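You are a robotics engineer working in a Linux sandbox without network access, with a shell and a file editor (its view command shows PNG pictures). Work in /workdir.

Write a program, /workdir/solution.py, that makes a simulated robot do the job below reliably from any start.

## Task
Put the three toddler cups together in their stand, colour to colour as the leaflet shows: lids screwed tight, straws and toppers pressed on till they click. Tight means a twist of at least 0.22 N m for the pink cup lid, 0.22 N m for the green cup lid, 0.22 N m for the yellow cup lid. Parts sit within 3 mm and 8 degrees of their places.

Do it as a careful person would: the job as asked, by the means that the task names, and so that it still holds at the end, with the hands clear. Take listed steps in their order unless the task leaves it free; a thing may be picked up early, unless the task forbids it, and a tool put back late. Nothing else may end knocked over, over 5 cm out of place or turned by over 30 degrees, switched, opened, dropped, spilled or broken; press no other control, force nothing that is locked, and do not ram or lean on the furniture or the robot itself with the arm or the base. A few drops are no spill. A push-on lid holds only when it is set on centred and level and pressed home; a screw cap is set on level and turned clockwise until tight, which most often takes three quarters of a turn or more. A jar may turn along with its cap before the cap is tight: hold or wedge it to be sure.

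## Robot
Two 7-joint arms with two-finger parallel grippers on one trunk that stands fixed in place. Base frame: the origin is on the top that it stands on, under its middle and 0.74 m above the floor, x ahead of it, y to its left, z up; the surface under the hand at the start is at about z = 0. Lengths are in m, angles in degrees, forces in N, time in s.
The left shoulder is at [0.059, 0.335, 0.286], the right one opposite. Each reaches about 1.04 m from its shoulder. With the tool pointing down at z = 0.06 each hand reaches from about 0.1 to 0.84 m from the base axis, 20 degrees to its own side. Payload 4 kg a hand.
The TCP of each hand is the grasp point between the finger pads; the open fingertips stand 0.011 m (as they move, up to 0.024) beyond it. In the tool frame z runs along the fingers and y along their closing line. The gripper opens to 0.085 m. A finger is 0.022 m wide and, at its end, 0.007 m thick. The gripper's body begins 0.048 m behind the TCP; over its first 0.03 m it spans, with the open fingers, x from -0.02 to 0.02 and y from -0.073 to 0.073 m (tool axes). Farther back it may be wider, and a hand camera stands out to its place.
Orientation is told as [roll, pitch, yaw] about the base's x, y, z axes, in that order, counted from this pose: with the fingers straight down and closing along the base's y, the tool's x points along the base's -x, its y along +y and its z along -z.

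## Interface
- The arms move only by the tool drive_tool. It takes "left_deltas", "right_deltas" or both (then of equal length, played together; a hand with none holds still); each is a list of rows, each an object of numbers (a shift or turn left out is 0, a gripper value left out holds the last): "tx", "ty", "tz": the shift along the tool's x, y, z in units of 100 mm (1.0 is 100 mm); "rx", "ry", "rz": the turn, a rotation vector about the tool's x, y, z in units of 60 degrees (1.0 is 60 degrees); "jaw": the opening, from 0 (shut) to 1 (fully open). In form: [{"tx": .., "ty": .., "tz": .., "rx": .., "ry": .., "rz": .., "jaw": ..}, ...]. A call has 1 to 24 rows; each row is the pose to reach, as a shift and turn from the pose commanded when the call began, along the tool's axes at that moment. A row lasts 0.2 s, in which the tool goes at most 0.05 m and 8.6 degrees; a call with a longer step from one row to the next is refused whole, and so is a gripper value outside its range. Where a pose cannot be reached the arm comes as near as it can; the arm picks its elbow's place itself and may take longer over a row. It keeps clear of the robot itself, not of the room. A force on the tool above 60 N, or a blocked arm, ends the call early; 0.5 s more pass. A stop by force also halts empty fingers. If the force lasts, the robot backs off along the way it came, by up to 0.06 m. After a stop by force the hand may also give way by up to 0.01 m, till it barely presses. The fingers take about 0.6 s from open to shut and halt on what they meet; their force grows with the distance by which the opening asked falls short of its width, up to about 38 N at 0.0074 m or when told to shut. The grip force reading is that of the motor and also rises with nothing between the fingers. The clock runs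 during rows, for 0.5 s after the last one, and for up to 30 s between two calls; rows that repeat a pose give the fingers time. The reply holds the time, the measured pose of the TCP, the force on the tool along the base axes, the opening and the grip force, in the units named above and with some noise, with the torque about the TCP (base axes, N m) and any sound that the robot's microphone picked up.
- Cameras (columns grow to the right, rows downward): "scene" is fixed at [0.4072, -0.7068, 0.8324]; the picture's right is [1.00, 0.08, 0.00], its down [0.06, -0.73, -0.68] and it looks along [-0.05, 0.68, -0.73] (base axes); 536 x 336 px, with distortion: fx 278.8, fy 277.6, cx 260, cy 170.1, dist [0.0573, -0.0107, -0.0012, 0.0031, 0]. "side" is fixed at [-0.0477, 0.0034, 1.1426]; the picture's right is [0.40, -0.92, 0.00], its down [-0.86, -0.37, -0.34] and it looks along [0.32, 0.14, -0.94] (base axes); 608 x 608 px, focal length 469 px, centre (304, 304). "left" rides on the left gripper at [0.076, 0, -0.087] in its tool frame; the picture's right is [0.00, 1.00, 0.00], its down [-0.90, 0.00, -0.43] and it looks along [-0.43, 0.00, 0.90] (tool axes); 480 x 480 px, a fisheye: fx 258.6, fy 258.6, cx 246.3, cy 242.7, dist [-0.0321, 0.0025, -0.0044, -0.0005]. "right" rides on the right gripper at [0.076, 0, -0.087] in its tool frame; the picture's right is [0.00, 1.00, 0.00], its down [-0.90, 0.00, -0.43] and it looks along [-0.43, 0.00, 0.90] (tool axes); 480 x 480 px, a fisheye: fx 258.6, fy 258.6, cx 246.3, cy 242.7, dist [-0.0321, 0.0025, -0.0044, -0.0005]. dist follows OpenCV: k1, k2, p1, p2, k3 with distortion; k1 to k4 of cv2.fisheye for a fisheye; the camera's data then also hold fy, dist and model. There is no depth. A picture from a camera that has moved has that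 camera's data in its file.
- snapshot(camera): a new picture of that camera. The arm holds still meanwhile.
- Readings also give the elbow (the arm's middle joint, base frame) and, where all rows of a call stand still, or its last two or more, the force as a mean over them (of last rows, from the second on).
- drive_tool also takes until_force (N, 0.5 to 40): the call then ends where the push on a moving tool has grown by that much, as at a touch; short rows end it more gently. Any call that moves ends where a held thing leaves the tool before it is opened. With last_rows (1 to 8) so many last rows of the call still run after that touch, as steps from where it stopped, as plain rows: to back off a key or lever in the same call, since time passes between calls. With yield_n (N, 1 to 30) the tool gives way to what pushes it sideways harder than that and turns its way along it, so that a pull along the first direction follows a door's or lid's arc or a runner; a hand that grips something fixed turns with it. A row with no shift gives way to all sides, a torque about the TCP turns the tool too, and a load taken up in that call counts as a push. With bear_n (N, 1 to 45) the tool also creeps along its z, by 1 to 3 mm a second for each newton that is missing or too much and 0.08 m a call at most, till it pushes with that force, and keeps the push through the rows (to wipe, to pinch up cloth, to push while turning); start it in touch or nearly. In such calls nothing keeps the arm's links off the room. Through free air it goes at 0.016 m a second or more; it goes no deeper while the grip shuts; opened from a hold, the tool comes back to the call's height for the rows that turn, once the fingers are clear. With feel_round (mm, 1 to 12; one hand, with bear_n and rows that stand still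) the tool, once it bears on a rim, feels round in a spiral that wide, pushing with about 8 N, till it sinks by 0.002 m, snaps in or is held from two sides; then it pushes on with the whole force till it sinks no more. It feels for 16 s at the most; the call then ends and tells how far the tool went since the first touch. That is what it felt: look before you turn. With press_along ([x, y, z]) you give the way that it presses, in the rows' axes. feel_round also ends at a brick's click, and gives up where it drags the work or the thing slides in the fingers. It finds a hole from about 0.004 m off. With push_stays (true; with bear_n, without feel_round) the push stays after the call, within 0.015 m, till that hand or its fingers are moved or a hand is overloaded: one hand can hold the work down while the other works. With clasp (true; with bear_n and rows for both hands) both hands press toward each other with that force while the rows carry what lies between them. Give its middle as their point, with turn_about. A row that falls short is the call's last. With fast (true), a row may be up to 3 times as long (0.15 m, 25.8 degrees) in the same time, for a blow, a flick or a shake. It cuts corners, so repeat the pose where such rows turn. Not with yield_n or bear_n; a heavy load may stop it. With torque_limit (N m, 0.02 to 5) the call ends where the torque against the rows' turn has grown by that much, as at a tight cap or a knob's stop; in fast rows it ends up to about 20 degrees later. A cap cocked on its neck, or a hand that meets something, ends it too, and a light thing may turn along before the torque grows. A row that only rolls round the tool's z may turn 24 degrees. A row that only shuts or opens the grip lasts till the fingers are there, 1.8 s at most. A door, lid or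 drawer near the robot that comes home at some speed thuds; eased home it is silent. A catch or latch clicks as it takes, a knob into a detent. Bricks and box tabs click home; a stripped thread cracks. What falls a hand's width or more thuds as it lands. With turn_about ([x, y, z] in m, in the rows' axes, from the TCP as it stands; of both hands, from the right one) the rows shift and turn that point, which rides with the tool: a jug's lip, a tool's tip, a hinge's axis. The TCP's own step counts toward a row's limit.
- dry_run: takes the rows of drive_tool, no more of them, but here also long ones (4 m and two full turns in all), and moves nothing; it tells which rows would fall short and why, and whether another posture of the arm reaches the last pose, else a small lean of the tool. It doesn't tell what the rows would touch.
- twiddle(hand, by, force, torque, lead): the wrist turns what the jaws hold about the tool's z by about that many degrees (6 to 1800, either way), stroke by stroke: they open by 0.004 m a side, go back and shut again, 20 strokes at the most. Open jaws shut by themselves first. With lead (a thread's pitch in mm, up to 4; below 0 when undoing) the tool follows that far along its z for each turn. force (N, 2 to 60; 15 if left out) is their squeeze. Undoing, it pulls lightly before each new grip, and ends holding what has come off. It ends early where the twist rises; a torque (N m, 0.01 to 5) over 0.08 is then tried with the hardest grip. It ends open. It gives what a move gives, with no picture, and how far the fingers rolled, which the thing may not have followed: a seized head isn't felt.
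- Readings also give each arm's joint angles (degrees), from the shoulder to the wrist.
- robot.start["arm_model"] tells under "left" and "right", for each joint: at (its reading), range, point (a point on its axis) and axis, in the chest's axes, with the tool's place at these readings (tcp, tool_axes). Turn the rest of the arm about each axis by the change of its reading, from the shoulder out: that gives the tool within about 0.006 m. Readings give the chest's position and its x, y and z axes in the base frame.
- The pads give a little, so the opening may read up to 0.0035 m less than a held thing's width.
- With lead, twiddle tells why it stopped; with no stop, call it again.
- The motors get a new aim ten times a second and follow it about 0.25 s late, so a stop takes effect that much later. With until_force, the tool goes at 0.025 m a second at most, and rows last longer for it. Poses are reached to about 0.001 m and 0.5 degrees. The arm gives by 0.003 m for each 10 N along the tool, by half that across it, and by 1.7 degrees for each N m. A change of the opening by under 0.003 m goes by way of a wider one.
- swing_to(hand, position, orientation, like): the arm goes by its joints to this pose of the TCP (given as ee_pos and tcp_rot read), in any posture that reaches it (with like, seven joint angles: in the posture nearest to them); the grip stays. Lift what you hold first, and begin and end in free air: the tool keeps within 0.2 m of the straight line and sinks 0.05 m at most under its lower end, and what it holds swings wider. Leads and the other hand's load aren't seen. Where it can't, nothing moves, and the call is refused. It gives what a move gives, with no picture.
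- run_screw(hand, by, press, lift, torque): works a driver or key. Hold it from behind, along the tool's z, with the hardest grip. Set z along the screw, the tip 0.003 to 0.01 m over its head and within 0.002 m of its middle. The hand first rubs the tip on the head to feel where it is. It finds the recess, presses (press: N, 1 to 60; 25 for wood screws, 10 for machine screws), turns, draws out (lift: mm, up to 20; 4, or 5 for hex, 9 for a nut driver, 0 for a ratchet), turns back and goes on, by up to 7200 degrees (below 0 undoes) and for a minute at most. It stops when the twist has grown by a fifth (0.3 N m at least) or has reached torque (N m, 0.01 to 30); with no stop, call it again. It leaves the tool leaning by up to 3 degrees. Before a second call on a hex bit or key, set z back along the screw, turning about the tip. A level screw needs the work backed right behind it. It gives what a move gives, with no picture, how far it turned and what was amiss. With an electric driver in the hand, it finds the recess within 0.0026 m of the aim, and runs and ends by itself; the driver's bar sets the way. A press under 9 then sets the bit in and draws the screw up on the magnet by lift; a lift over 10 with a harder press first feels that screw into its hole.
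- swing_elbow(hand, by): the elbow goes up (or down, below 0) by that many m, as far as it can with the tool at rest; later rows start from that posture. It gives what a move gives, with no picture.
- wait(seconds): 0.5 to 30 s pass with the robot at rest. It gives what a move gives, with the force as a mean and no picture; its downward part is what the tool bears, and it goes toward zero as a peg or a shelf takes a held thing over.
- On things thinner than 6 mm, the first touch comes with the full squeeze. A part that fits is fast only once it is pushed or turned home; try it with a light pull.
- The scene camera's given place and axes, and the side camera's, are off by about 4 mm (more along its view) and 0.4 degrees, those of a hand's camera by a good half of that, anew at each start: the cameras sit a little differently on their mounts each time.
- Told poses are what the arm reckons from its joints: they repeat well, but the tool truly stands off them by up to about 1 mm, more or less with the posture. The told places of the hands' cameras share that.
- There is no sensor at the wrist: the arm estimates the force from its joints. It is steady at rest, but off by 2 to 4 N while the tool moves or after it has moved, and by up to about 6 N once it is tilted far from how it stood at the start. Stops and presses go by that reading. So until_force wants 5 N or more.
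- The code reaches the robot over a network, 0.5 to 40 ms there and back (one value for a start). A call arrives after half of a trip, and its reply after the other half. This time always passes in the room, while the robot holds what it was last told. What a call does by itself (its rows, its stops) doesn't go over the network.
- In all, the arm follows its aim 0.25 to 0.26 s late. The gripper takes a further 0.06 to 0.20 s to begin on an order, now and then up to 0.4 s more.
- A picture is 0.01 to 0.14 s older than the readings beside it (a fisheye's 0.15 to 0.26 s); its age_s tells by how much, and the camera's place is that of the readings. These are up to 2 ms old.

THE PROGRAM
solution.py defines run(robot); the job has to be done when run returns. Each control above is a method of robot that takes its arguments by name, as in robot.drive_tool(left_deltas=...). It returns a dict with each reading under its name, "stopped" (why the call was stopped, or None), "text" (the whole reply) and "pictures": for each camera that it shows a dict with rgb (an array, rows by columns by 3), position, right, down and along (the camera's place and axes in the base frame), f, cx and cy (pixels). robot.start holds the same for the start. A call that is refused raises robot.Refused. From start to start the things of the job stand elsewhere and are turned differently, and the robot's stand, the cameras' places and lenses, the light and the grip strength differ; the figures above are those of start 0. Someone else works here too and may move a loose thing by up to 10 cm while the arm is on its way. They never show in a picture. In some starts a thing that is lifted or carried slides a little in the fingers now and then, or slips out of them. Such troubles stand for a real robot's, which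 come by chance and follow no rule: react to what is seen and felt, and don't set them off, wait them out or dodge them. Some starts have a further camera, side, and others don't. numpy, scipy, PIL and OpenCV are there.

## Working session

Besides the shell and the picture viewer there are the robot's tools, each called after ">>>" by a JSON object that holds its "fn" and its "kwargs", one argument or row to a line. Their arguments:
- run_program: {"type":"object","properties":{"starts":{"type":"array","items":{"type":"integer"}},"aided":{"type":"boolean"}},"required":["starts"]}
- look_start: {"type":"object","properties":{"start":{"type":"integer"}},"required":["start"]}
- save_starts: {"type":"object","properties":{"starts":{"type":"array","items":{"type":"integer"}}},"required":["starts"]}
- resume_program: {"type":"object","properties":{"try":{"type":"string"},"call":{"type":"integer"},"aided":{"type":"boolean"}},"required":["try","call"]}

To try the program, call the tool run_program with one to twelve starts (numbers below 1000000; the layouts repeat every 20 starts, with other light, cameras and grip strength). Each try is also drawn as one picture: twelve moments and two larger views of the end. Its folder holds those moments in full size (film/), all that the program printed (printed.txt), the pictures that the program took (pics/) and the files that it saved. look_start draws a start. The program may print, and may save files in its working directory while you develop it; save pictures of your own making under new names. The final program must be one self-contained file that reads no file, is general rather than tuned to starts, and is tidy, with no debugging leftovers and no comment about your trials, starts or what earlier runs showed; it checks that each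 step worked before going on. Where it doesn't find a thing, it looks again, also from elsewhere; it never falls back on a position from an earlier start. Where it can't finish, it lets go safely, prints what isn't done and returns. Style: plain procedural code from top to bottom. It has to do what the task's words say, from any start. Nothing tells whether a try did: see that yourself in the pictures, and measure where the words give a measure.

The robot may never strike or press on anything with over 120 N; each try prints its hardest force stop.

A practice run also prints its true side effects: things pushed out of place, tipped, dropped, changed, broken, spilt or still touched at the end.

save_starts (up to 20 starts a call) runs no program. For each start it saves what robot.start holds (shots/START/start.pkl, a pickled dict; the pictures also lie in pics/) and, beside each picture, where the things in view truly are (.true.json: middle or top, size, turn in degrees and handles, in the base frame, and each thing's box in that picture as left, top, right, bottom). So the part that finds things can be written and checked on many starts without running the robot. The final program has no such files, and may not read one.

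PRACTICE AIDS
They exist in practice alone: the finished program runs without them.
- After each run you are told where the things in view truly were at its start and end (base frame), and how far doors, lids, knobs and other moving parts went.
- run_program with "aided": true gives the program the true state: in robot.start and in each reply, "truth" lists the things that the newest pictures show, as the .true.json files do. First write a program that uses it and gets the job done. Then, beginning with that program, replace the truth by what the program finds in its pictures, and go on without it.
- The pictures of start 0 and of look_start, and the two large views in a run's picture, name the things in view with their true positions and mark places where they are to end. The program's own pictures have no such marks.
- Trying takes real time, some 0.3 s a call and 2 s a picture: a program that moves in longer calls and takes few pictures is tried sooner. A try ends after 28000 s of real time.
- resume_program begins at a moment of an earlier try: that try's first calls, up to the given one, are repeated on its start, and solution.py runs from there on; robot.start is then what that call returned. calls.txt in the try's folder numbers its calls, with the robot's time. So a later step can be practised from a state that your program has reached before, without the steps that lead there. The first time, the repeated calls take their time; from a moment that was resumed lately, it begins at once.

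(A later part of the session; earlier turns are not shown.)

```bash
cd /workdir; cat src/k_job.py
```

```text
# ---------------------------------------------------------------- handling a part

def reach_in(hand, tcp, axes):
    """Goes the last stretch along the fingers."""
    for back, step in ((STAND_OFF, .015), (.012, .01), (0, .004)):
        if not is_near(hand, tcp - back * axes[:, 2], axes, .001, .5):
            if drive(hand, tcp - back * axes[:, 2], axes, step, until_force=10)["stopped"]:
                raise RuntimeError("the fingers met something")
    align(hand, tcp, axes)


def let_go(hand, opening):
    """Opens the fingers and draws them back along themselves."""
    set_opening(hand, opening)
    for part in world["parts"]:
        if part["holder"] == hand:
            part.update(pose=held_pose(part), holder=None)
    tcp, axes = tool_pose(hand)
    drive(hand, tcp - STAND_OFF * axes[:, 2], axes, .012)
    if opening < PEEP:
        set_opening(hand, PEEP)


def come_up_to(part, rest):
    """Looks at a part from two sides and ends before it; returns the plan for carrying it, or None."""
    views = []
    for _ in range(8):
        plan = part["pose"] and plan_carry(part, rest)
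        if not plan:
            return None
        hand, stance = plan["hand"], plan["pick"]
        tcp, axes = tool_on(part["pose"], plan["grip"]["in hand"], stance["closing"])
        before, middle = tcp - STAND_OFF * axes[:, 2], middle_of(part["kind"], part["pose"])
        if len(views) == 2 and is_near(hand, before, axes, .008, 6):
            return plan
        part["hand"] = hand
        ready(hand, max(stance["opening"], PEEP))
        spot = not views and viewpoint(hand, part, middle, axes, stance["joints"], .3 * (not is_upright(part["pose"])))
        go(hand, *(spot or (before, axes, stance["joints"])))
        views = views[-1:] + [look(hand)]
        if any(it is part for it in refresh(views[-1], middle)):
            views = []
        elif not measure(part, views):
            views = []
            inspect(part)
    raise RuntimeError("its place stays unsure")


def pick_up(part, rest=None):
    """Takes a part in a grip that suits its seat, or a resting pose; returns the stance for that, or None."""
    plan = come_up_to(part, rest)
    if not plan:
        return None
    hand, grip, stance, up = plan["hand"], plan["grip"], plan["pick"], lift_for(part)
    ready(hand, stance["opening"])
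    reach_in(hand, *tool_on(part["pose"], grip["in hand"], stance["closing"]))
    set_opening(hand, 0)
    if abs(opening_of(hand) - grip["width"]) > .004:
        let_go(hand, stance["opening"])
        raise RuntimeError("the fingers missed it")
    tcp, axes = tool_pose(hand)
    foot, axis = (part["pose"][0] - tcp) @ axes, part["pose"][1] @ axes
    part.update({"holder": hand, "pose": None, "width": opening_of(hand), "clicked": False, "carried": True,
                 "down": -UP @ axes, "in hand": (foot * [1, 0, 1], unit(axis * [1, 0, 1]))})
    if rise(hand, up, until_force=12)["stopped"]:
        raise RuntimeError("it is caught on something")
    return plan["put"]


def is_held(part):
    return opening_of(part["holder"]) > .6 * part["width"]


def press_down(part, lowest, force):
    """Lowers a held part slowly till its foot is at this height; returns whether it bore on something first."""
    for _ in range(3):
        way = held_pose(part)[0][2] - lowest
        if way > .0005 and rise(part["holder"], -min(way, .024), .001, until_force=force)["stopped"]:
            return True
        if way <= .024:
            break
    return False


def click_home(part, hand, force):
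    """Presses a millimetre at a time and stops at the click, since any more may lever the straw out."""
    unloaded = world["readings"][hand + "_ft_force"][2]
    for _ in range(12):
        if not part["clicked"] and world["readings"][hand + "_ft_force"][2] < unloaded + force:
            rise(hand, -.001)


def insert(part, closing):
    """Lowers a part that hangs over its seat into it; whether it went home."""
    hand, kind, seat = part["holder"], part["kind"], seat_of(part)[0]
    align(hand, *tool_on((at_height(seat, HOVER[kind]), UP), part["in hand"], closing))
    tcp, axes = tool_on((at_height(seat, ENTRY[kind] + .004), UP), part["in hand"], closing)
    if drive(hand, tcp, axes, .005, until_force=8)["stopped"]:
        return False
    align(hand, tcp, axes)
    for force in (7, 8, 10):
        if kind not in CLICKING:
            press_down(part, seat[2] - .007, force)
        elif not part["clicked"] and not press_down(part, seat[2] + .003, force):
            click_home(part, hand, force)
        height = held_pose(part)[0][2]
        if part["clicked"] or (kind not in CLICKING and height < seat[2] + HOME_WITHIN[kind]):
            return part["clicked"] or height > seat[2] - .005
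        if force < 10 and height > ENTRY[kind] - .004:
            command("drive_tool", **{hand + "_deltas": [{"tz": 0.}]}, bear_n=7, feel_round=3,
                    press_along=(-UP @ axes).tolist())
    return False


def hang_over_seat(part, stance):
    """Carries a part over its seat, measuring both on the way; returns the stance as corrected."""
    hand, lift = part["holder"], hover_of(part)
    tcp, axes = tool_on(seat_of(part), part["in hand"], stance["closing"])
    mouth = at_height(seat_of(part)[0], MOUTH[part["kind"]])
    spot, views = viewpoint(hand, beneath(part), mouth, axes, stance["joints"]), []
    for _ in range(5):
        go(hand, *(spot or (tcp + lift * UP, axes, stance["joints"])))
        views = views[-1:] + [look(hand)]
        if not is_held(part):
            raise RuntimeError("it has slipped out of the fingers")
        measure_in_hand(part, views[-1])
        if measure_seat(part, views):
            part["seat missed"] = 0
        elif len(views) == 2:
            part["seat missed"] += 1
            raise RuntimeError("its seat isn't where it was")
        stance = plan_put(part, seat_of(part), lift, stance["joints"])
        tcp, axes = tool_on(seat_of(part), part["in hand"], stance["closing"])
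        if not spot and len(views) == 2 and is_near(hand, tcp + lift * UP, axes, .008, 6):
            return stance
        spot = None
    raise RuntimeError("it won't hang steady over its seat")


def put_in_stand(part, stance):
    hand = part["holder"]
    for _ in range(3):
        stance = hang_over_seat(part, stance)
        if insert(part, stance["closing"]):
            break
        rise(hand, HOVER[part["kind"]] - held_pose(part)[0][2])
    else:
        raise RuntimeError("it won't go in")
    let_go(hand, stance["opening"])
    foot, axis = part["pose"]
    part.update(pose=(at_height(foot + SHOWS_FROM[part["kind"]] * axis, seat_of(part)[0][2]), UP), seated=True)
    if not is_seen_seated(part, hand):
        part.update(pose=None, seated=False)
        raise RuntimeError("it isn't seen in its seat")


def press_straw_in(straw):
    """Takes a straw that has sprung out of its lid by its collar, below any topper, and clicks it in again."""
    options, grips = [], [grip for grip in grips_of("straw", STRAW_COLLAR) if 45 <= grip["lean"] <= 75]
    for hand in HANDS:
        things = obstacles(hand, straw, parked(other(hand))[2])
        for grip in grips:
            ways = grip["cost"] < 2 and stances(hand, "straw", seat_of(straw), grip, 0, things)
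            if ways:
                cost = ways["cost"] + .2 * travel(ways["joints"], joints_of(hand)) + 3 * abs(grip["lean"] - 60)
                cost += 50 * straw["failed with"].count(hand)
                options.append((cost.min(), hand, grip, stance_at(ways, cost.argmin())))
    if not options:
        raise RuntimeError("there is no way to take hold of it")
    _, hand, grip, stance = min(options, key=lambda option: option[0])
    straw["hand"] = hand
    ready(hand, PEEP)
    tcp, axes = tool_on(seat_of(straw), grip["in hand"], stance["closing"])
    go(hand, tcp - STAND_OFF * axes[:, 2], axes, stance["joints"])
    views = [look(hand)]
    measure_stand(views)
    if not measure_stack(beneath(straw), views):
        raise RuntimeError("its lid isn't where it was")
    set_opening(hand, stance["opening"])
    reach_in(hand, *tool_on(seat_of(straw), grip["in hand"], stance["closing"]))
    set_opening(hand, 0)
    if abs(opening_of(hand) - grip["width"]) < .005:
        click_home(straw, hand, 10)
    let_go(hand, stance["opening"])
    if not straw["clicked"]:
        raise RuntimeError("it won't click in")


def put_down(part, goal, stance):
    hand = part["holder"]
    for _ in range(2):
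        tcp, axes = tool_on(goal, part["in hand"], stance["closing"])
        go(hand, tcp + LIFT * UP, axes, stance["joints"])
        measure_in_hand(part, look(hand))
        stance = plan_put(part, goal, LIFT, stance["joints"])
        tcp, axes = tool_on(goal, part["in hand"], stance["closing"])
        if is_near(hand, tcp + LIFT * UP, axes, .01, 8):
            break
    if not drive(hand, tcp + .006 * UP, axes, .005, until_force=7)["stopped"]:
        drive(hand, tcp - .001 * UP, axes, .001, until_force=5)
    let_go(hand, stance["opening"])


def relay(part):
    """Lays a part down where, and turned so that, it can be taken for its seat."""
    rest = plan_relay(part)
    stance = rest and pick_up(part, rest)
    if stance:
        put_down(part, rest, stance)


def nudge(part):
    """Pushes a part out of a place where the fingers can't get round it, and finds it again."""
    plan = plan_nudge(part)
    if plan:
        hand, tcp, axes, stroke = (plan[key] for key in ("hand", "tcp", "axes", "stroke"))
        part["hand"] = hand
        ready(hand, 0)
        go(hand, tcp - STAND_OFF * axes[:, 2], axes, plan["joints"])
        reach_in(hand, tcp, axes)
        drive(hand, tcp + stroke, axes, .003, until_force=7)
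        end = tool_pose(hand)[0]
        drive(hand, end - STAND_OFF * axes[:, 2], axes, .012)
        part["pose"] = part["pose"][0] + (end - tcp) * [1, 1, 0], part["pose"][1]
        inspect(part)


def set_aside(part):
    """Puts a part that is still held down in a free place, at worst by dropping it from just above."""
    hand = part["holder"]
    if hand_clearance(hand_shape(hand), *tool_pose(hand), obstacles(hand)) < .003:
        rise(hand, max(.02, HOVER[part["kind"]] - held_pose(part)[0][2]), until_force=12)
    for rest in resting_places(part["kind"], RESTS[part["kind"]][:2], tool_pose(hand)[0], 4):
        if stances(hand, part["kind"], rest, part, LIFT, obstacles(hand)):
            put_down(part, rest, plan_put(part, rest, LIFT, joints_of(hand)))
            return
    spot = resting_places(part["kind"], [0], tool_pose(hand)[0], 1)[0][0]
    go(hand, spot + .15 * UP, leaning(0, 0))
    rise(hand, .002 - hand_clearance(hand_shape(hand), *tool_pose(hand), obstacles(hand)), .005, until_force=6)
    let_go(hand, min(part["width"] + .02, FULL_OPENING))


# ---------------------------------------------------------------- screwing a lid on

def roll_room(hand, way, most, lid):
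    """How far the hand can roll about its axis, clockwise (1) or back (-1)."""
    tcp, axes = tool_pose(hand)
    angles = np.arange(4, most + 1, 4.)
    room = hand_clearance(hand_spheres(LID_OPENING), tcp, axes @ spin(2, np.radians(way * angles)),
                          obstacles(hand, lid))
    free = (room > .001) & (way * SIDE[hand] * joints_of(hand)[6] + angles < 135)
    return 4. * np.cumprod(free).sum()


def plan_screwing(lid):
    """Stances for one hand over the lid and for the other one round the cup."""
    cup, best = part_of("cup", lid["colour"]), None
    turning = next(grip for grip in grips_of("lid") if grip["lean"] == 0)
    holds = [grip for grip in grips_of("cup", CUP_WAIST) if 45 <= grip["lean"] <= 75 and grip["cost"] < 2]
    for hand in HANDS:
        over = stances(hand, "lid", lid["pose"], turning, 0, obstacles(hand, lid, parked(other(hand))[2]))
        if not over:
            continue
        cost = over["cost"] + .3 * np.abs(SIDE[hand] * over["joints"][:, 6] - 30) + 30 * (hand != lid["hand"])
        cost += 100 * lid["failed with"].count(hand)
        for i in [i for i in np.argsort(cost) if abs(over["joints"][i, 2]) < 45 and abs(over["joints"][i, 4]) < 90][:30]:
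            if best and cost[i] + 60 > best["cost"]:
                break
            swept = [obstacles(other(hand), cup, over["joints"][i] + np.eye(7)[6] * SIDE[hand] * angle)
                     for angle in (0, TIGHTENING_STROKE)]
            things = *swept[0][:2], np.r_[swept[0][2], swept[1][2]]
            for grip in holds:
                beside = stances(other(hand), "cup", cup["pose"], grip, 0, things)
                if beside and (not best or cost[i] + beside["cost"].min() < best["cost"]):
                    best = {"hand": hand, "cost": cost[i] + beside["cost"].min(), "turning": turning, "holding": grip,
                            "over": stance_at(over, i), "beside": stance_at(beside, beside["cost"].argmin())}
    if not best:
        raise RuntimeError("the cup can't be held while its lid is turned")
    return best


def straddle(hand, lid, plan):
    """Looks at a lid from just above and lowers the open fingers round it."""
    views = [look(hand)]
    measure_stand(views)
    if not measure_stack(lid, views):
        raise RuntimeError("the lid isn't on its cup")
    height, tilt = lid_offset(lid, views)
    if not lid["turned"] and (height > LID_SET_ON + .004 or tilt > 6):
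        lid.update(seated=False, pose=None)
        raise RuntimeError("the lid isn't level on its cup")
    reach_in(hand, *tool_on((at_height(lid["pose"][0], SEATED["lid"] + .004), UP), plan["turning"]["in hand"],
                            plan["over"]["closing"]))


def run_down(hand, lid):
    """Turns a lid down its thread in long strokes, pressing lightly."""
    tcp, axes = tool_pose(hand)
    back = roll_room(hand, -1, 96, lid)
    room = back + roll_room(hand, 1, 124 - back, lid)
    if room < TIGHTENING_STROKE:
        raise RuntimeError("there is no room to turn the lid")
    count = int(np.ceil(RUN_DOWN / room))
    lid["turned"] = True
    for stroke in range(count):
        roll(hand, -RUN_DOWN / count if stroke else -back, 20)
        align(hand, tcp, axes @ spin(2, np.radians(-back)), 1)
        set_opening(hand, 0)
        if abs(opening_of(hand) - HOLDS["lid"][0][2]) > .004:
            raise RuntimeError("the fingers missed the lid")
        roll(hand, RUN_DOWN / count, 12, bear_n=7)
        set_opening(hand, LID_OPENING)
    lid["pose"] = at_height(lid["pose"][0], SEATED["lid"]), UP


def twists_felt(hand):
    """The twist about the upright that the turning hand and the holding hand feel."""
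    return np.array([world["readings"][hand + "_torque"][2], -world["readings"][other(hand) + "_torque"][2]])


def tighten(hand):
    """Turns a lid on in small steps while the other hand holds its cup; returns the twist reached."""
    tcp, axes = tool_pose(hand)
    for _ in range(20):
        set_opening(hand, 0)
        unloaded, twist, turned = twists_felt(hand), 0, 0
        while twist < TIGHT and turned < TIGHTENING_STROKE:
            step = 2 if twist > .1 or not turned else 4
            roll(hand, step, 1)
            turned, twist = turned + step, np.min(twists_felt(hand) - unloaded)
        set_opening(hand, LID_OPENING)
        if twist > TIGHT_ENOUGH:
            break
        align(hand, tcp, axes)
    return twist


def screw_on(lid):
    """Runs a lid down its thread, then holds the cup with the other hand and turns the lid tight."""
    plan = plan_screwing(lid)
    hand, holder, over, beside = plan["hand"], other(plan["hand"]), plan["over"], plan["beside"]
    lid["hand"] = hand
    ready(hand, LID_OPENING)
    tcp, axes = tool_on(lid["pose"], plan["turning"]["in hand"], over["closing"])
    go(hand, tcp + STAND_OFF * UP, axes, over["joints"])
    if not lid["turned"]:
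        straddle(hand, lid, plan)
        run_down(hand, lid)
        rise(hand, STAND_OFF)
    views = [look(hand)]
    measure_stand(views)
    measure_stack(lid, views)

    ready(holder, beside["opening"])
    waist, waist_axes = tool_on(part_of("cup", lid["colour"])["pose"], plan["holding"]["in hand"], beside["closing"])
    go(holder, waist - STAND_OFF * waist_axes[:, 2], waist_axes, beside["joints"])
    reach_in(holder, waist, waist_axes)
    set_opening(holder, 0)
    if abs(opening_of(holder) - plan["holding"]["width"]) > .004:
        raise RuntimeError("the fingers missed the cup")
    go(hand, tcp + STAND_OFF * UP, axes, over["joints"])
    straddle(hand, lid, plan)
    twist = tighten(hand)

    rise(hand, STAND_OFF)
    views = [look(hand)]
    park(hand)
    let_go(holder, beside["opening"])
    height, tilt = lid_offset(lid, views + [look(holder)])
    if twist < TIGHT_ENOUGH or abs(height - SEATED["lid"]) > .003 or tilt > 6:
        raise RuntimeError("the lid doesn't come tight and level")


# ---------------------------------------------------------------- the job

def fit(part):
    """Takes a part from where it lies to its place in the stand."""
    if world["unsure"] or part["pose"] is None:
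        survey()
    if part["seat missed"] > 1 and beneath(part):
        beneath(part).update(seated=False, done=False, pose=None, turned=False)
        part["seat missed"] = 0
        raise RuntimeError("the part beneath it is missing")
    if part["clicked"] and part["pose"] and norm(part["pose"][0] - seat_of(part)[0]) < .006:
        part.update(pose=seat_of(part), seated=True)
    if not part["seated"]:
        stance = pick_up(part)
        if not stance and part["tries"] == 1:   # there may be more room once the others of its kind are in
            return
        for remedy in (inspect, relay, nudge, relay):
            if not stance and part["pose"]:
                remedy(part)
                stance = pick_up(part)
        if not stance:
            world["doubted"] += [middle_of(part["kind"], part["pose"])] if part["pose"] else []
            raise RuntimeError("it can't be found or reached")
        put_in_stand(part, stance)
    if part["kind"] == "lid":
        screw_on(part)
    if part["kind"] == "straw" and not part["clicked"]:
        press_straw_in(part)
    part["done"] = True


def free_hand(hand):
    """Opens a hand that is close to something, and draws it back."""
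    if hand_clearance(hand_spheres(opening_of(hand)), *tool_pose(hand), obstacles(hand)) < .01:
        let_go(hand, min(opening_of(hand) + .012, FULL_OPENING))


def recover():
    """Empties and frees both hands after a setback."""
    for part in world["parts"]:
        for _ in range(3):
            if part["holder"] and is_held(part):
                attempt(set_aside, part)
        if part["holder"]:
            attempt(let_go if is_held(part) else set_opening, part["holder"], min(part["width"] + .012, FULL_OPENING))
            part.update(holder=None, pose=None)
    for hand in sorted(HANDS, key=lambda hand: tool_pose(hand)[1][2, 2]):
        attempt(free_hand, hand)
    world["unsure"] = True


def next_part():
    """The next part in the leaflet's order, leaving awkward ones till the end of their step."""
    waiting = [part for part in world["parts"]
               if not part["done"] and part["tries"] < TRIES and (not beneath(part) or beneath(part)["done"])]
    return min(waiting, default=None, key=lambda part: (STEPS.index(part["kind"]), part["tries"], not part["pose"]))


def run(robot):
    parts = [{"kind": kind, "colour": colour, "pose": None, "holder": None, "hand": None, "seated": False,
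              "carried": False, "clicked": False, "turned": False, "done": False, "tries": 0, "seat missed": 0,
              "score": 0, "failed with": []} for kind in STEPS for colour in COLOURS]
    world.update(robot=robot, readings=robot.start, parts=parts, current=None, unsure=False, surveys=0, doubted=[],
                 gains={}, lever={}, mount={hand: np.zeros(6) for hand in HANDS})
    if attempt(get_bearings, robot.start) or attempt(get_bearings, robot.start):
        while part := next_part():
            world["current"] = part
            part["tries"] += 1
            if not attempt(fit, part):
                part["failed with"].append(part["hand"])
                recover()
    world["current"] = None
    for hand in HANDS:
        attempt(park, hand)
    left = [f"{part['colour']} {part['kind']}" for part in parts if not part["done"]]
    print("Not done: " + ", ".join(left) if left else "All three cups are together.")
```

```bash
cd /workdir; cat src/a_head.py src/f_arm.py
```

```text
"""Puts three toddler cups together in their stand, colour to colour.

The hand cameras survey the table; every part is then measured from close by, carried along a
checked path, measured again in the fingers, set in place under force control and looked at.
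Lengths are in m, forces in N, angles in degrees unless a name says otherwise.
"""
import cv2
import numpy as np
from scipy import ndimage
from scipy.optimize import least_squares
from scipy.sparse.csgraph import dijkstra
from scipy.spatial.transform import Rotation

HANDS = ("left", "right")
COLOURS = ("pink", "green", "yellow")
STEPS = ("boot", "cup", "seal", "lid", "straw", "topper")
UP = np.array([0.0, 0.0, 1.0])

# Each part is round: its profile runs (height, radius) from the middle of its foot, round the
# outside and into its mouth.
PROFILES = {
    "boot": [(0, 0), (0, .0289), (.0336, .0289), (.0336, .0265), (.004, .0265)],
    "cup": [(0, 0), (0, .026), (.0785, .026), (.080, .0243), (.094, .0243), (.094, .0215), (.078, .0215)],
    "seal": [(0, 0), (0, .004), (.080, .004), (.080, .021), (.085, .021), (.085, .0242),
             (.0875, .0242), (.0875, .007), (.0985, .007), (.0985, 0)],
    "lid": [(0, 0), (0, .0289), (.0183, .0289), (.028, .0122), (.036, .0122), (.036, .0077), (.028, .0077)],
    "straw": [(0, 0), (0, .0072), (.0095, .0072), (.0095, .0115), (.017, .0115), (.018, .004),
              (.0517, .004), (.0517, .0025), (.045, .0025)],
    "topper": [(0, 0), (0, .0115), (.015, .0115), (.017, .0107), (.021, .0131), (.026, .014),
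               (.031, .0131), (.036, .0098), (.039, .0052), (.040, 0)],
    "ring": [(0, 0), (0, .035), (.012, .035), (.012, .030), (0, .030)],
}

# The room that each part takes up, as cylinders (from height, to height, radius).
BULK = {
    "boot": [(0, .034, .029)],
    "cup": [(0, .095, .026)],
    "seal": [(0, .080, .004), (.080, .0875, .0242), (.0875, .0985, .007)],
    "lid": [(0, .022, .029), (.022, .027, .022), (.027, .037, .012)],
    "straw": [(0, .009, .0072), (.009, .018, .0115), (.018, .052, .004)],
    "topper": [(0, .016, .0115), (.016, .057, .014)],
}

# How each part can come to rest: the angles of its axis from upright.
RESTS = {"boot": (0, 90, 180), "cup": (0, 90, 180), "seal": (76,), "lid": (0, 90, 148, 180),
         "straw": (0, 102), "topper": (0, 88)}

# Where the pads may hold a part: from height, to height, the width there, and a cost.
HOLDS = {
    "boot": [(.015, .034, .058, 0)],
    "cup": [(.056, .095, .052, 0)],
    "seal": [(.0887, .0985, .014, 0), (.05, .078, .008, 20)],
    "lid": [(.004, .020, .058, 0), (.029, .037, .024, 60)],
    "straw": [(.0195, .052, .008, 0)],
    "topper": [(.017, .036, .028, 0)],
}
CUP_WAIST = [(.04, .077, .052, 0)]
STRAW_COLLAR = [(.011, .052, .025, 0)]
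# Where else they may hold it, just to lay it down anew: the height of their middle, and the width there.
SPARE_HOLDS = {
    "boot": [(.009, .058), (.017, .058), (.025, .058)],
    "cup": [(.018, .052), (.045, .052), (.068, .052)],
    "seal": [(.03, .008), (.055, .008)],
    "lid": [(.006, .058), (.012, .058)],
    "straw": [(.013, .023), (.032, .008), (.044, .008)],
    "topper": [(.026, .028)],
}

# Heights in the stand of a part's foot: when seated, when it first can catch, when it hangs clear.
SEATED = {"boot": .014, "cup": .018, "seal": .029, "lid": .101, "straw": .129, "topper": .167}
ENTRY = {"boot": .026, "cup": .048, "seal": .033, "lid": .1165, "straw": .138, "topper": .181}
HOVER = {"boot": .042, "cup": .064, "seal": .129, "lid": .144, "straw": .154, "topper": .197}
LID_SET_ON = .107
HOME_WITHIN = {"boot": .005, "cup": .006, "seal": .0025, "lid": .004}
# The height of the opening that takes each part, and the height on the part from which it then shows.
MOUTH = {"boot": .026, "cup": .048, "seal": .113, "lid": .12, "straw": .138, "topper": .15}
SHOWS_FROM = {"boot": .013, "cup": .05, "seal": .084, "lid": .004, "straw": .018, "topper": .001}
CLICKING = ("straw", "topper")

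STAND_OFF, LIFT = .05, .05     # how far the hand stands back from a part, and lifts it
CRUISE = .115                  # above this height the hand passes over anything loose
PEEP = .05                     # the least opening at which the camera sees well between the fingers
LID_OPENING, RUN_DOWN, TIGHTENING_STROKE = .07, 620, 20
TIGHT, TIGHT_ENOUGH = .5, .33  # N m: the twist aimed at, and the least if the cup slips in the fingers
FAINT_MATCH, LEAST_MATCH, SURE_MATCH = .25, .36, .4
TRIES = 7
SURVEY = {"left": [(.25, .52), (.39, .52), (.39, .3), (.39, .09), (.25, .09), (.27, .3)],
          "right": [(.27, -.42), (.39, -.42), (.39, -.26), (.39, -.08), (.25, -.08), (.27, -.26)]}

# The stand: three rings in a row, and a coloured dot beside each.
PITCH, DOT_TO_RING, DOT_RADIUS, PLATE_TOP, RING_TOP = .1, .046, .006, .014, .026

# The furniture on the table.
TRAY_HALF, TRAY_FLOOR, TRAY_RIM = np.array([.168, .138]), .004, .008
LEAFLET_FACE, LEAFLET_HALF, LEAFLET_TOP = np.array([-.866, 0, .5]), .22, .272
LEAFLET_CORE = .1   # the hollow behind the leaflet is used only beyond this, toward its sides

world = {}
rng = np.random.default_rng(1)


# ---------------------------------------------------------------- geometry

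def unit(v):
    v = np.asarray(v, float)
    return v / (np.linalg.norm(v, axis=-1, keepdims=True) + 1e-12)


def norm(v):
    return np.linalg.norm(v, axis=-1)


def heading(degrees):
    a = np.radians(degrees)
    return np.stack([np.cos(a), np.sin(a), np.zeros_like(a)], -1)


def bearing(v):
    return np.degrees(np.arctan2(v[..., 1], v[..., 0]))


def turn(axis, degrees):
    return Rotation.from_rotvec(np.radians(degrees)[..., None] * axis).as_matrix()


def angle_between(a, b):
    return np.degrees(np.arccos(np.clip(np.sum(a * b, -1), -1, 1)))


def across(axis):
    """Two unit vectors square to an axis and to each other."""
    first = unit(np.cross(axis, UP if abs(axis[2]) < .9 else [1, 0, 0]))
    return first, np.cross(axis, first)


def circle(axis, count):
    """Unit vectors evenly round an axis."""
    angles = np.linspace(0, 2 * np.pi, count, endpoint=False)
    return np.c_[np.cos(angles), np.sin(angles)] @ across(axis)


def level_grid(xs, ys, z):
    return np.stack(np.broadcast_arrays(xs[:, None], ys[None, :], z), -1)


def at_height(point, z):
    return np.array([point[0], point[1], z])


def in_base(frame, point):
    """A point given in a frame on the table (x, y, heading), in the base frame."""
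    return at_height(frame, 0) + np.asarray(point) @ turn(UP, frame[2]).T


def in_frame(frame, point):
    return (point - at_height(frame, 0)) @ turn(UP, frame[2])
# ---------------------------------------------------------------- the arms

SIDE = {"left": 1, "right": -1}
UPPER_ARM, FOREARM, HAND_LENGTH = .4208, .3143, .3095
# The first limit keeps the wrist before the trunk; the sixth keeps it from straightening and flipping over.
JOINT_LOW = np.array([-125, -126, -175, 2, -175, 6, -175])
JOINT_HIGH = np.array([125, 126, 175, 145, 175, 117, 175])
CAMERA = np.array([.076, 0, -.087])
FULL_OPENING, PAD_HALF = .085, .011
FINGERS_DOWN = np.diag([-1.0, 1.0, -1.0])


def other(hand):
    return HANDS[1 - HANDS.index(hand)]


def shoulder(hand):
    return np.array([.06, .33 * SIDE[hand], .2858])


def joint_signs(hand):
    s = SIDE[hand]
    return np.array([-s, 1, s, 1, s, 1, s])


def spin(axis, radians):
    """Rotation matrices about the base's y (1) or z (2) axis."""
    i, j = (axis + 1) % 3, (axis + 2) % 3
    m = np.zeros(np.shape(radians) + (3, 3))
    m[..., axis, axis] = 1
    m[..., i, i] = m[..., j, j] = np.cos(radians)
    m[..., j, i], m[..., i, j] = np.sin(radians), -np.sin(radians)
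    return m


def forward(hand, joints):
    """Elbow, wrist, TCP and tool axes at these joint angles."""
    a = np.moveaxis(np.radians(joints) * joint_signs(hand), -1, 0)
    upper = spin(2, a[0]) @ spin(1, a[1])
    fore = upper @ spin(2, a[2]) @ spin(1, a[3])
    axes = fore @ spin(2, a[4]) @ spin(1, a[5]) @ spin(2, a[6] + np.pi)
    elbow = shoulder(hand) + UPPER_ARM * upper[..., 2]
    wrist = elbow + FOREARM * fore[..., 2]
    return elbow, wrist, wrist + HAND_LENGTH * axes[..., 2], axes


def postures(hand, tcp, axes, elbows=(0, -30, 30, -60, 60)):
    """Joint angles for a pose, with several elbows; NaN where there are none."""
    reach = (tcp - HAND_LENGTH * axes[..., 2] - shoulder(hand))[..., None, :]
    twist = np.radians(elbows)
    with np.errstate(invalid="ignore"):
        bend = np.arccos((norm(reach) ** 2 - UPPER_ARM ** 2 - FOREARM ** 2) / (2 * UPPER_ARM * FOREARM))
        out, up = FOREARM * np.sin(bend), UPPER_ARM + FOREARM * np.cos(bend)
        flat = norm(reach[..., :2])
        aside = np.arcsin(out * np.sin(twist) / flat)
        pan = np.arctan2(reach[..., 1], reach[..., 0]) - aside
        lean = np.arctan2(flat * np.cos(aside), reach[..., 2]) - np.arctan2(out * np.cos(twist), up)
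        fore = spin(2, pan) @ spin(1, lean) @ spin(2, twist) @ spin(1, bend)
        m = np.swapaxes(fore, -1, -2) @ (axes * [-1, -1, 1])[..., None, :, :]
        joints = np.stack(np.broadcast_arrays(
            pan, lean, twist, bend, np.arctan2(m[..., 1, 2], m[..., 0, 2]),
            np.arccos(np.clip(m[..., 2, 2], -1, 1)), np.arctan2(m[..., 2, 1], -m[..., 2, 0])), -1)
        return (np.degrees(joints) * joint_signs(hand) + 180) % 360 - 180


def strain(joints):
    """A cost that grows near the joint limits and is infinite at them."""
    margin = np.minimum(joints - JOINT_LOW, JOINT_HIGH - joints) / [2, 1, 2, 1, 2, 1, 2]
    cost = (np.clip(22 - margin, 0, None) ** 2).sum(-1) / 6 + .25 * np.abs(joints[..., 2])
    return np.where(margin.min(-1) > 4, cost + .1 * np.abs(joints[..., 4]), np.inf)


def travel(a, b):
    difference = np.abs(a - b)
    return difference.max(-1) + .1 * difference.sum(-1)


def tool_axes(fingers, closing):
    return np.stack(np.broadcast_arrays(np.cross(closing, fingers), closing, fingers), -1)


def leaning(azimuth, tilt):
    """Tool axes with the camera toward this azimuth, and the hand leant that way by the tilt."""
    azimuth, tilt = np.broadcast_arrays(azimuth, np.radians(tilt))
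    fingers = -np.sin(tilt)[..., None] * heading(azimuth) - np.cos(tilt)[..., None] * UP
    return tool_axes(fingers, heading(azimuth - 90))


def fingertip(opening):
    """How far the fingertips stand beyond the TCP."""
    return np.sqrt(.0575 ** 2 - (opening / 2 - .0057) ** 2) - .033


def hand_spheres(opening):
    """The gripper, its camera and the wrist as spheres (x, y, z, radius) in tool axes."""
    y, z = opening / 2, fingertip(opening)
    finger = [(x, y + .0035, z - .003, .0037) for x in (-.008, -.0027, .0027, .008)]
    finger += [(x, y + .0065, z - back, .007) for x in (-.0047, .0047) for back in (.012, .021, .031)]
    finger += [(0, y + .012, z - .044, .014), (0, y + .017, z - .056, .016), (0, y / 2 + .033, -.075, .023),
               (0, .025, -.072, .023), (.06, .018, -.165, .033)]
    body = [(0, 0, -.07, .022), (0, 0, -.11, .045), (.079, 0, -.098, .026), (.05, 0, -.122, .024)]
    body += [(0, 0, -back, .052) for back in (.15, .19, .23, .27, .31)]
    return np.array(finger + [(x, -y, z, r) for x, y, z, r in finger] + body)


def load_spheres(kind, pose):
    """A held part as small spheres over its skin, in the axes of its pose."""
    points = [pose[0] + z * pose[1] + (r - .004) * circle(pose[1], 10 if r > .008 else 2)
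              for low, high, r in BULK[kind] for z in np.linspace(low, high, int((high - low) / .025) + 2)]
    points = np.concatenate(points)
    return np.c_[points, np.full(len(points), .004)]


def carried(spheres, tcp, axes):
    return spheres[:, :3] @ np.swapaxes(axes, -1, -2) + tcp[..., None, :]


def link_spheres(hand, joints):
    elbow, wrist = (p[..., None, :] for p in forward(hand, joints)[:2])
    share = np.linspace(0, 1, 6)[:, None]
    return np.concatenate([elbow + .5 * share * (shoulder(hand) - elbow), wrist + share * (elbow - wrist)], -2)


# ---------------------------------------------------------------- what stands in the way

def part_cylinders(kind, pose, margin=0.):
    return [rod(pose[0] + pose[1] * (low - margin), pose[0] + pose[1] * (high + margin), r + margin)
            for low, high, r in BULK[kind]]


def rod(start, end, radius):
    start, end = np.array(start), np.array(end)
    return [*(start + end) / 2, *unit(end - start), norm(end - start) / 2, radius]


def slab(xs, ys, zs, frame=np.zeros(3)):
    """A box given by its spans in a frame (x, y, heading): middle, half sizes and axes."""
    spans = np.array([xs, ys, zs])
    return in_base(frame, spans.mean(1)), np.ptp(spans, axis=1) / 2, turn(UP, frame[2])


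def pegs():
    """The rack's pegs: top and radius."""
    return [(in_base(world["trays"][0], [ahead, aside, top]), radius) for aside in (-.089, 0, .089)
            for ahead, top, radius in ((.105, .040, .008), (-.102, .015, .0115))]


def solids(cylinders):
    return np.reshape(cylinders, (-1, 8)), [], np.zeros((0, 4))


def obstacles(hand=None, without=None, partner=None):
    """Cylinders, boxes and spheres that one hand must avoid; partner is the other arm's posture."""
    cylinders = [rod((0, 0, 0), (0, 0, .1), .056), rod((-.003, 0, .1), (-.2, 0, .94), .03)]
    cylinders += [rod(at_height(shoulder(h), 0), at_height(shoulder(h), .36), .054) for h in HANDS]
    boxes = [slab((-9, 9), (-9, 9), (-9, 0)), slab((-.125, .072), (-.035, .035), (.06, .127))]
    if "corner" in world:
        x, y = world["corner"]
        boxes += [slab((x - .008, 9), (-9, 9), (-9, 9)), slab((-9, 9), (y + 1.29, 9), (-9, 9)),
                  slab((x - .16, 9), (-9, y - .08), (-9, 9)), slab((-9, x - .085), (y + 1.081, 9), (-9, .128))]
        boxes += [slab((0, 9), (-LEAFLET_HALF, LEAFLET_HALF), (0, TRAY_FLOOR), np.r_[world["leaflet"], 0])]
        x, y = TRAY_HALF
        for tray in world["trays"]:
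            boxes += [slab((-x, x), (-y, y), (0, TRAY_FLOOR), tray)]
            boxes += [slab(xs, ys, (0, TRAY_RIM), tray) for way in (1, -1) for xs, ys in
                      (((way * x, way * (x - .007)), (-y, y)), ((-x, x), (way * y, way * (y - .007))))]
        cylinders += [rod(at_height(top, 0), top, radius + .002) for top, radius in pegs()]
    if "stand" in world:
        cylinders += [rod(ring_place(colour, 0), ring_place(colour, RING_TOP), .035) for colour in COLOURS]
        boxes += [slab((-.15, .15), (-.056, .044), (0, PLATE_TOP), world["stand"])]
    for part in world["parts"]:
        if part["pose"] is not None and part is not without:
            cylinders += part_cylinders(part["kind"], part["pose"], .002 * (not part["seated"]))
    spheres = np.zeros((0, 4))
    if hand:
        joints = joints_of(other(hand)) if partner is None else partner
        own = hand_spheres(world["readings"][other(hand) + "_width"])
        links = link_spheres(other(hand), joints)
        spheres = np.r_[np.c_[carried(own, *forward(other(hand), joints)[2:]), own[:, 3] + .004][own[:, 3] > .005],
                        np.c_[links, np.full(len(links), .075)]]
    return np.array(cylinders), boxes, spheres


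def distance(points, things):
    """The distance from each point to the nearest obstacle, exact up to about 0.1."""
    cylinders, boxes, spheres = things
    flat = np.nan_to_num(points.reshape(-1, 3))
    least = np.full(len(flat), .2)
    low, high = flat.min(0) - .1, flat.max(0) + .1
    for middle, half, axes in boxes:
        if (np.abs(middle - (low + high) / 2) < np.abs(axes) @ half + (high - low) / 2).all():
            gap = np.abs(axes.T @ (flat - middle).T) - half[:, None]
            least = np.minimum(least, np.sqrt((np.maximum(gap, 0) ** 2).sum(0)) + np.minimum(gap.max(0), 0))
    for half, thickness in ((LEAFLET_HALF, .014), (LEAFLET_CORE, 9)) if "leaflet" in world else ():
        off = flat - at_height(world["leaflet"], 0)
        before = off @ LEAFLET_FACE
        gap = np.c_[np.maximum(before - .008, -before - thickness), np.abs(off[:, 1]) - half, off[:, 2] - LEAFLET_TOP]
        least = np.minimum(least, np.maximum(.8 * norm(np.maximum(gap, 0)) - (gap.max(1) < 0), gap.max(1)))
    square = (flat ** 2).sum(1)[:, None]
    for shapes in (cylinders, spheres):
        size = shapes[:, -2:].sum(1) if shapes is cylinders else shapes[:, 3]
        shapes = shapes[((shapes[:, :3] > low - size[:, None]) & (shapes[:, :3] < high + size[:, None])).all(1)]
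        apart = square - 2 * flat @ shapes[:, :3].T + (shapes[:, :3] ** 2).sum(1)
        if shapes.shape[1] == 4:
            gaps = np.sqrt(np.abs(apart)) - shapes[:, 3]
        else:
            along = flat @ shapes[:, 3:6].T - (shapes[:, :3] * shapes[:, 3:6]).sum(1)
            radial, axial = np.sqrt(np.abs(apart - along ** 2)) - shapes[:, 7], np.abs(along) - shapes[:, 6]
            gaps = np.maximum(np.maximum(radial, axial), np.sqrt(np.maximum(radial, 0) ** 2 + np.maximum(axial, 0) ** 2)
                              - (np.maximum(radial, axial) < 0))
        least = np.minimum(least, gaps.min(1, initial=1))
    return least.reshape(points.shape[:-1])


def hand_clearance(spheres, tcp, axes, things):
    return (distance(carried(spheres, tcp, axes), things) - spheres[:, 3]).min(-1)


def arm_clearance(hand, joints, things):
    return distance(link_spheres(hand, joints), things).min(-1) - .062


def in_sight(eye, point, things, short=.035):
    """Whether nothing stands between a camera and a point."""
    steps = np.arange(short, norm(eye - point) - .03, .008)
    return len(steps) == 0 or distance(point + steps[:, None] * unit(eye - point), things).min() > 0
```

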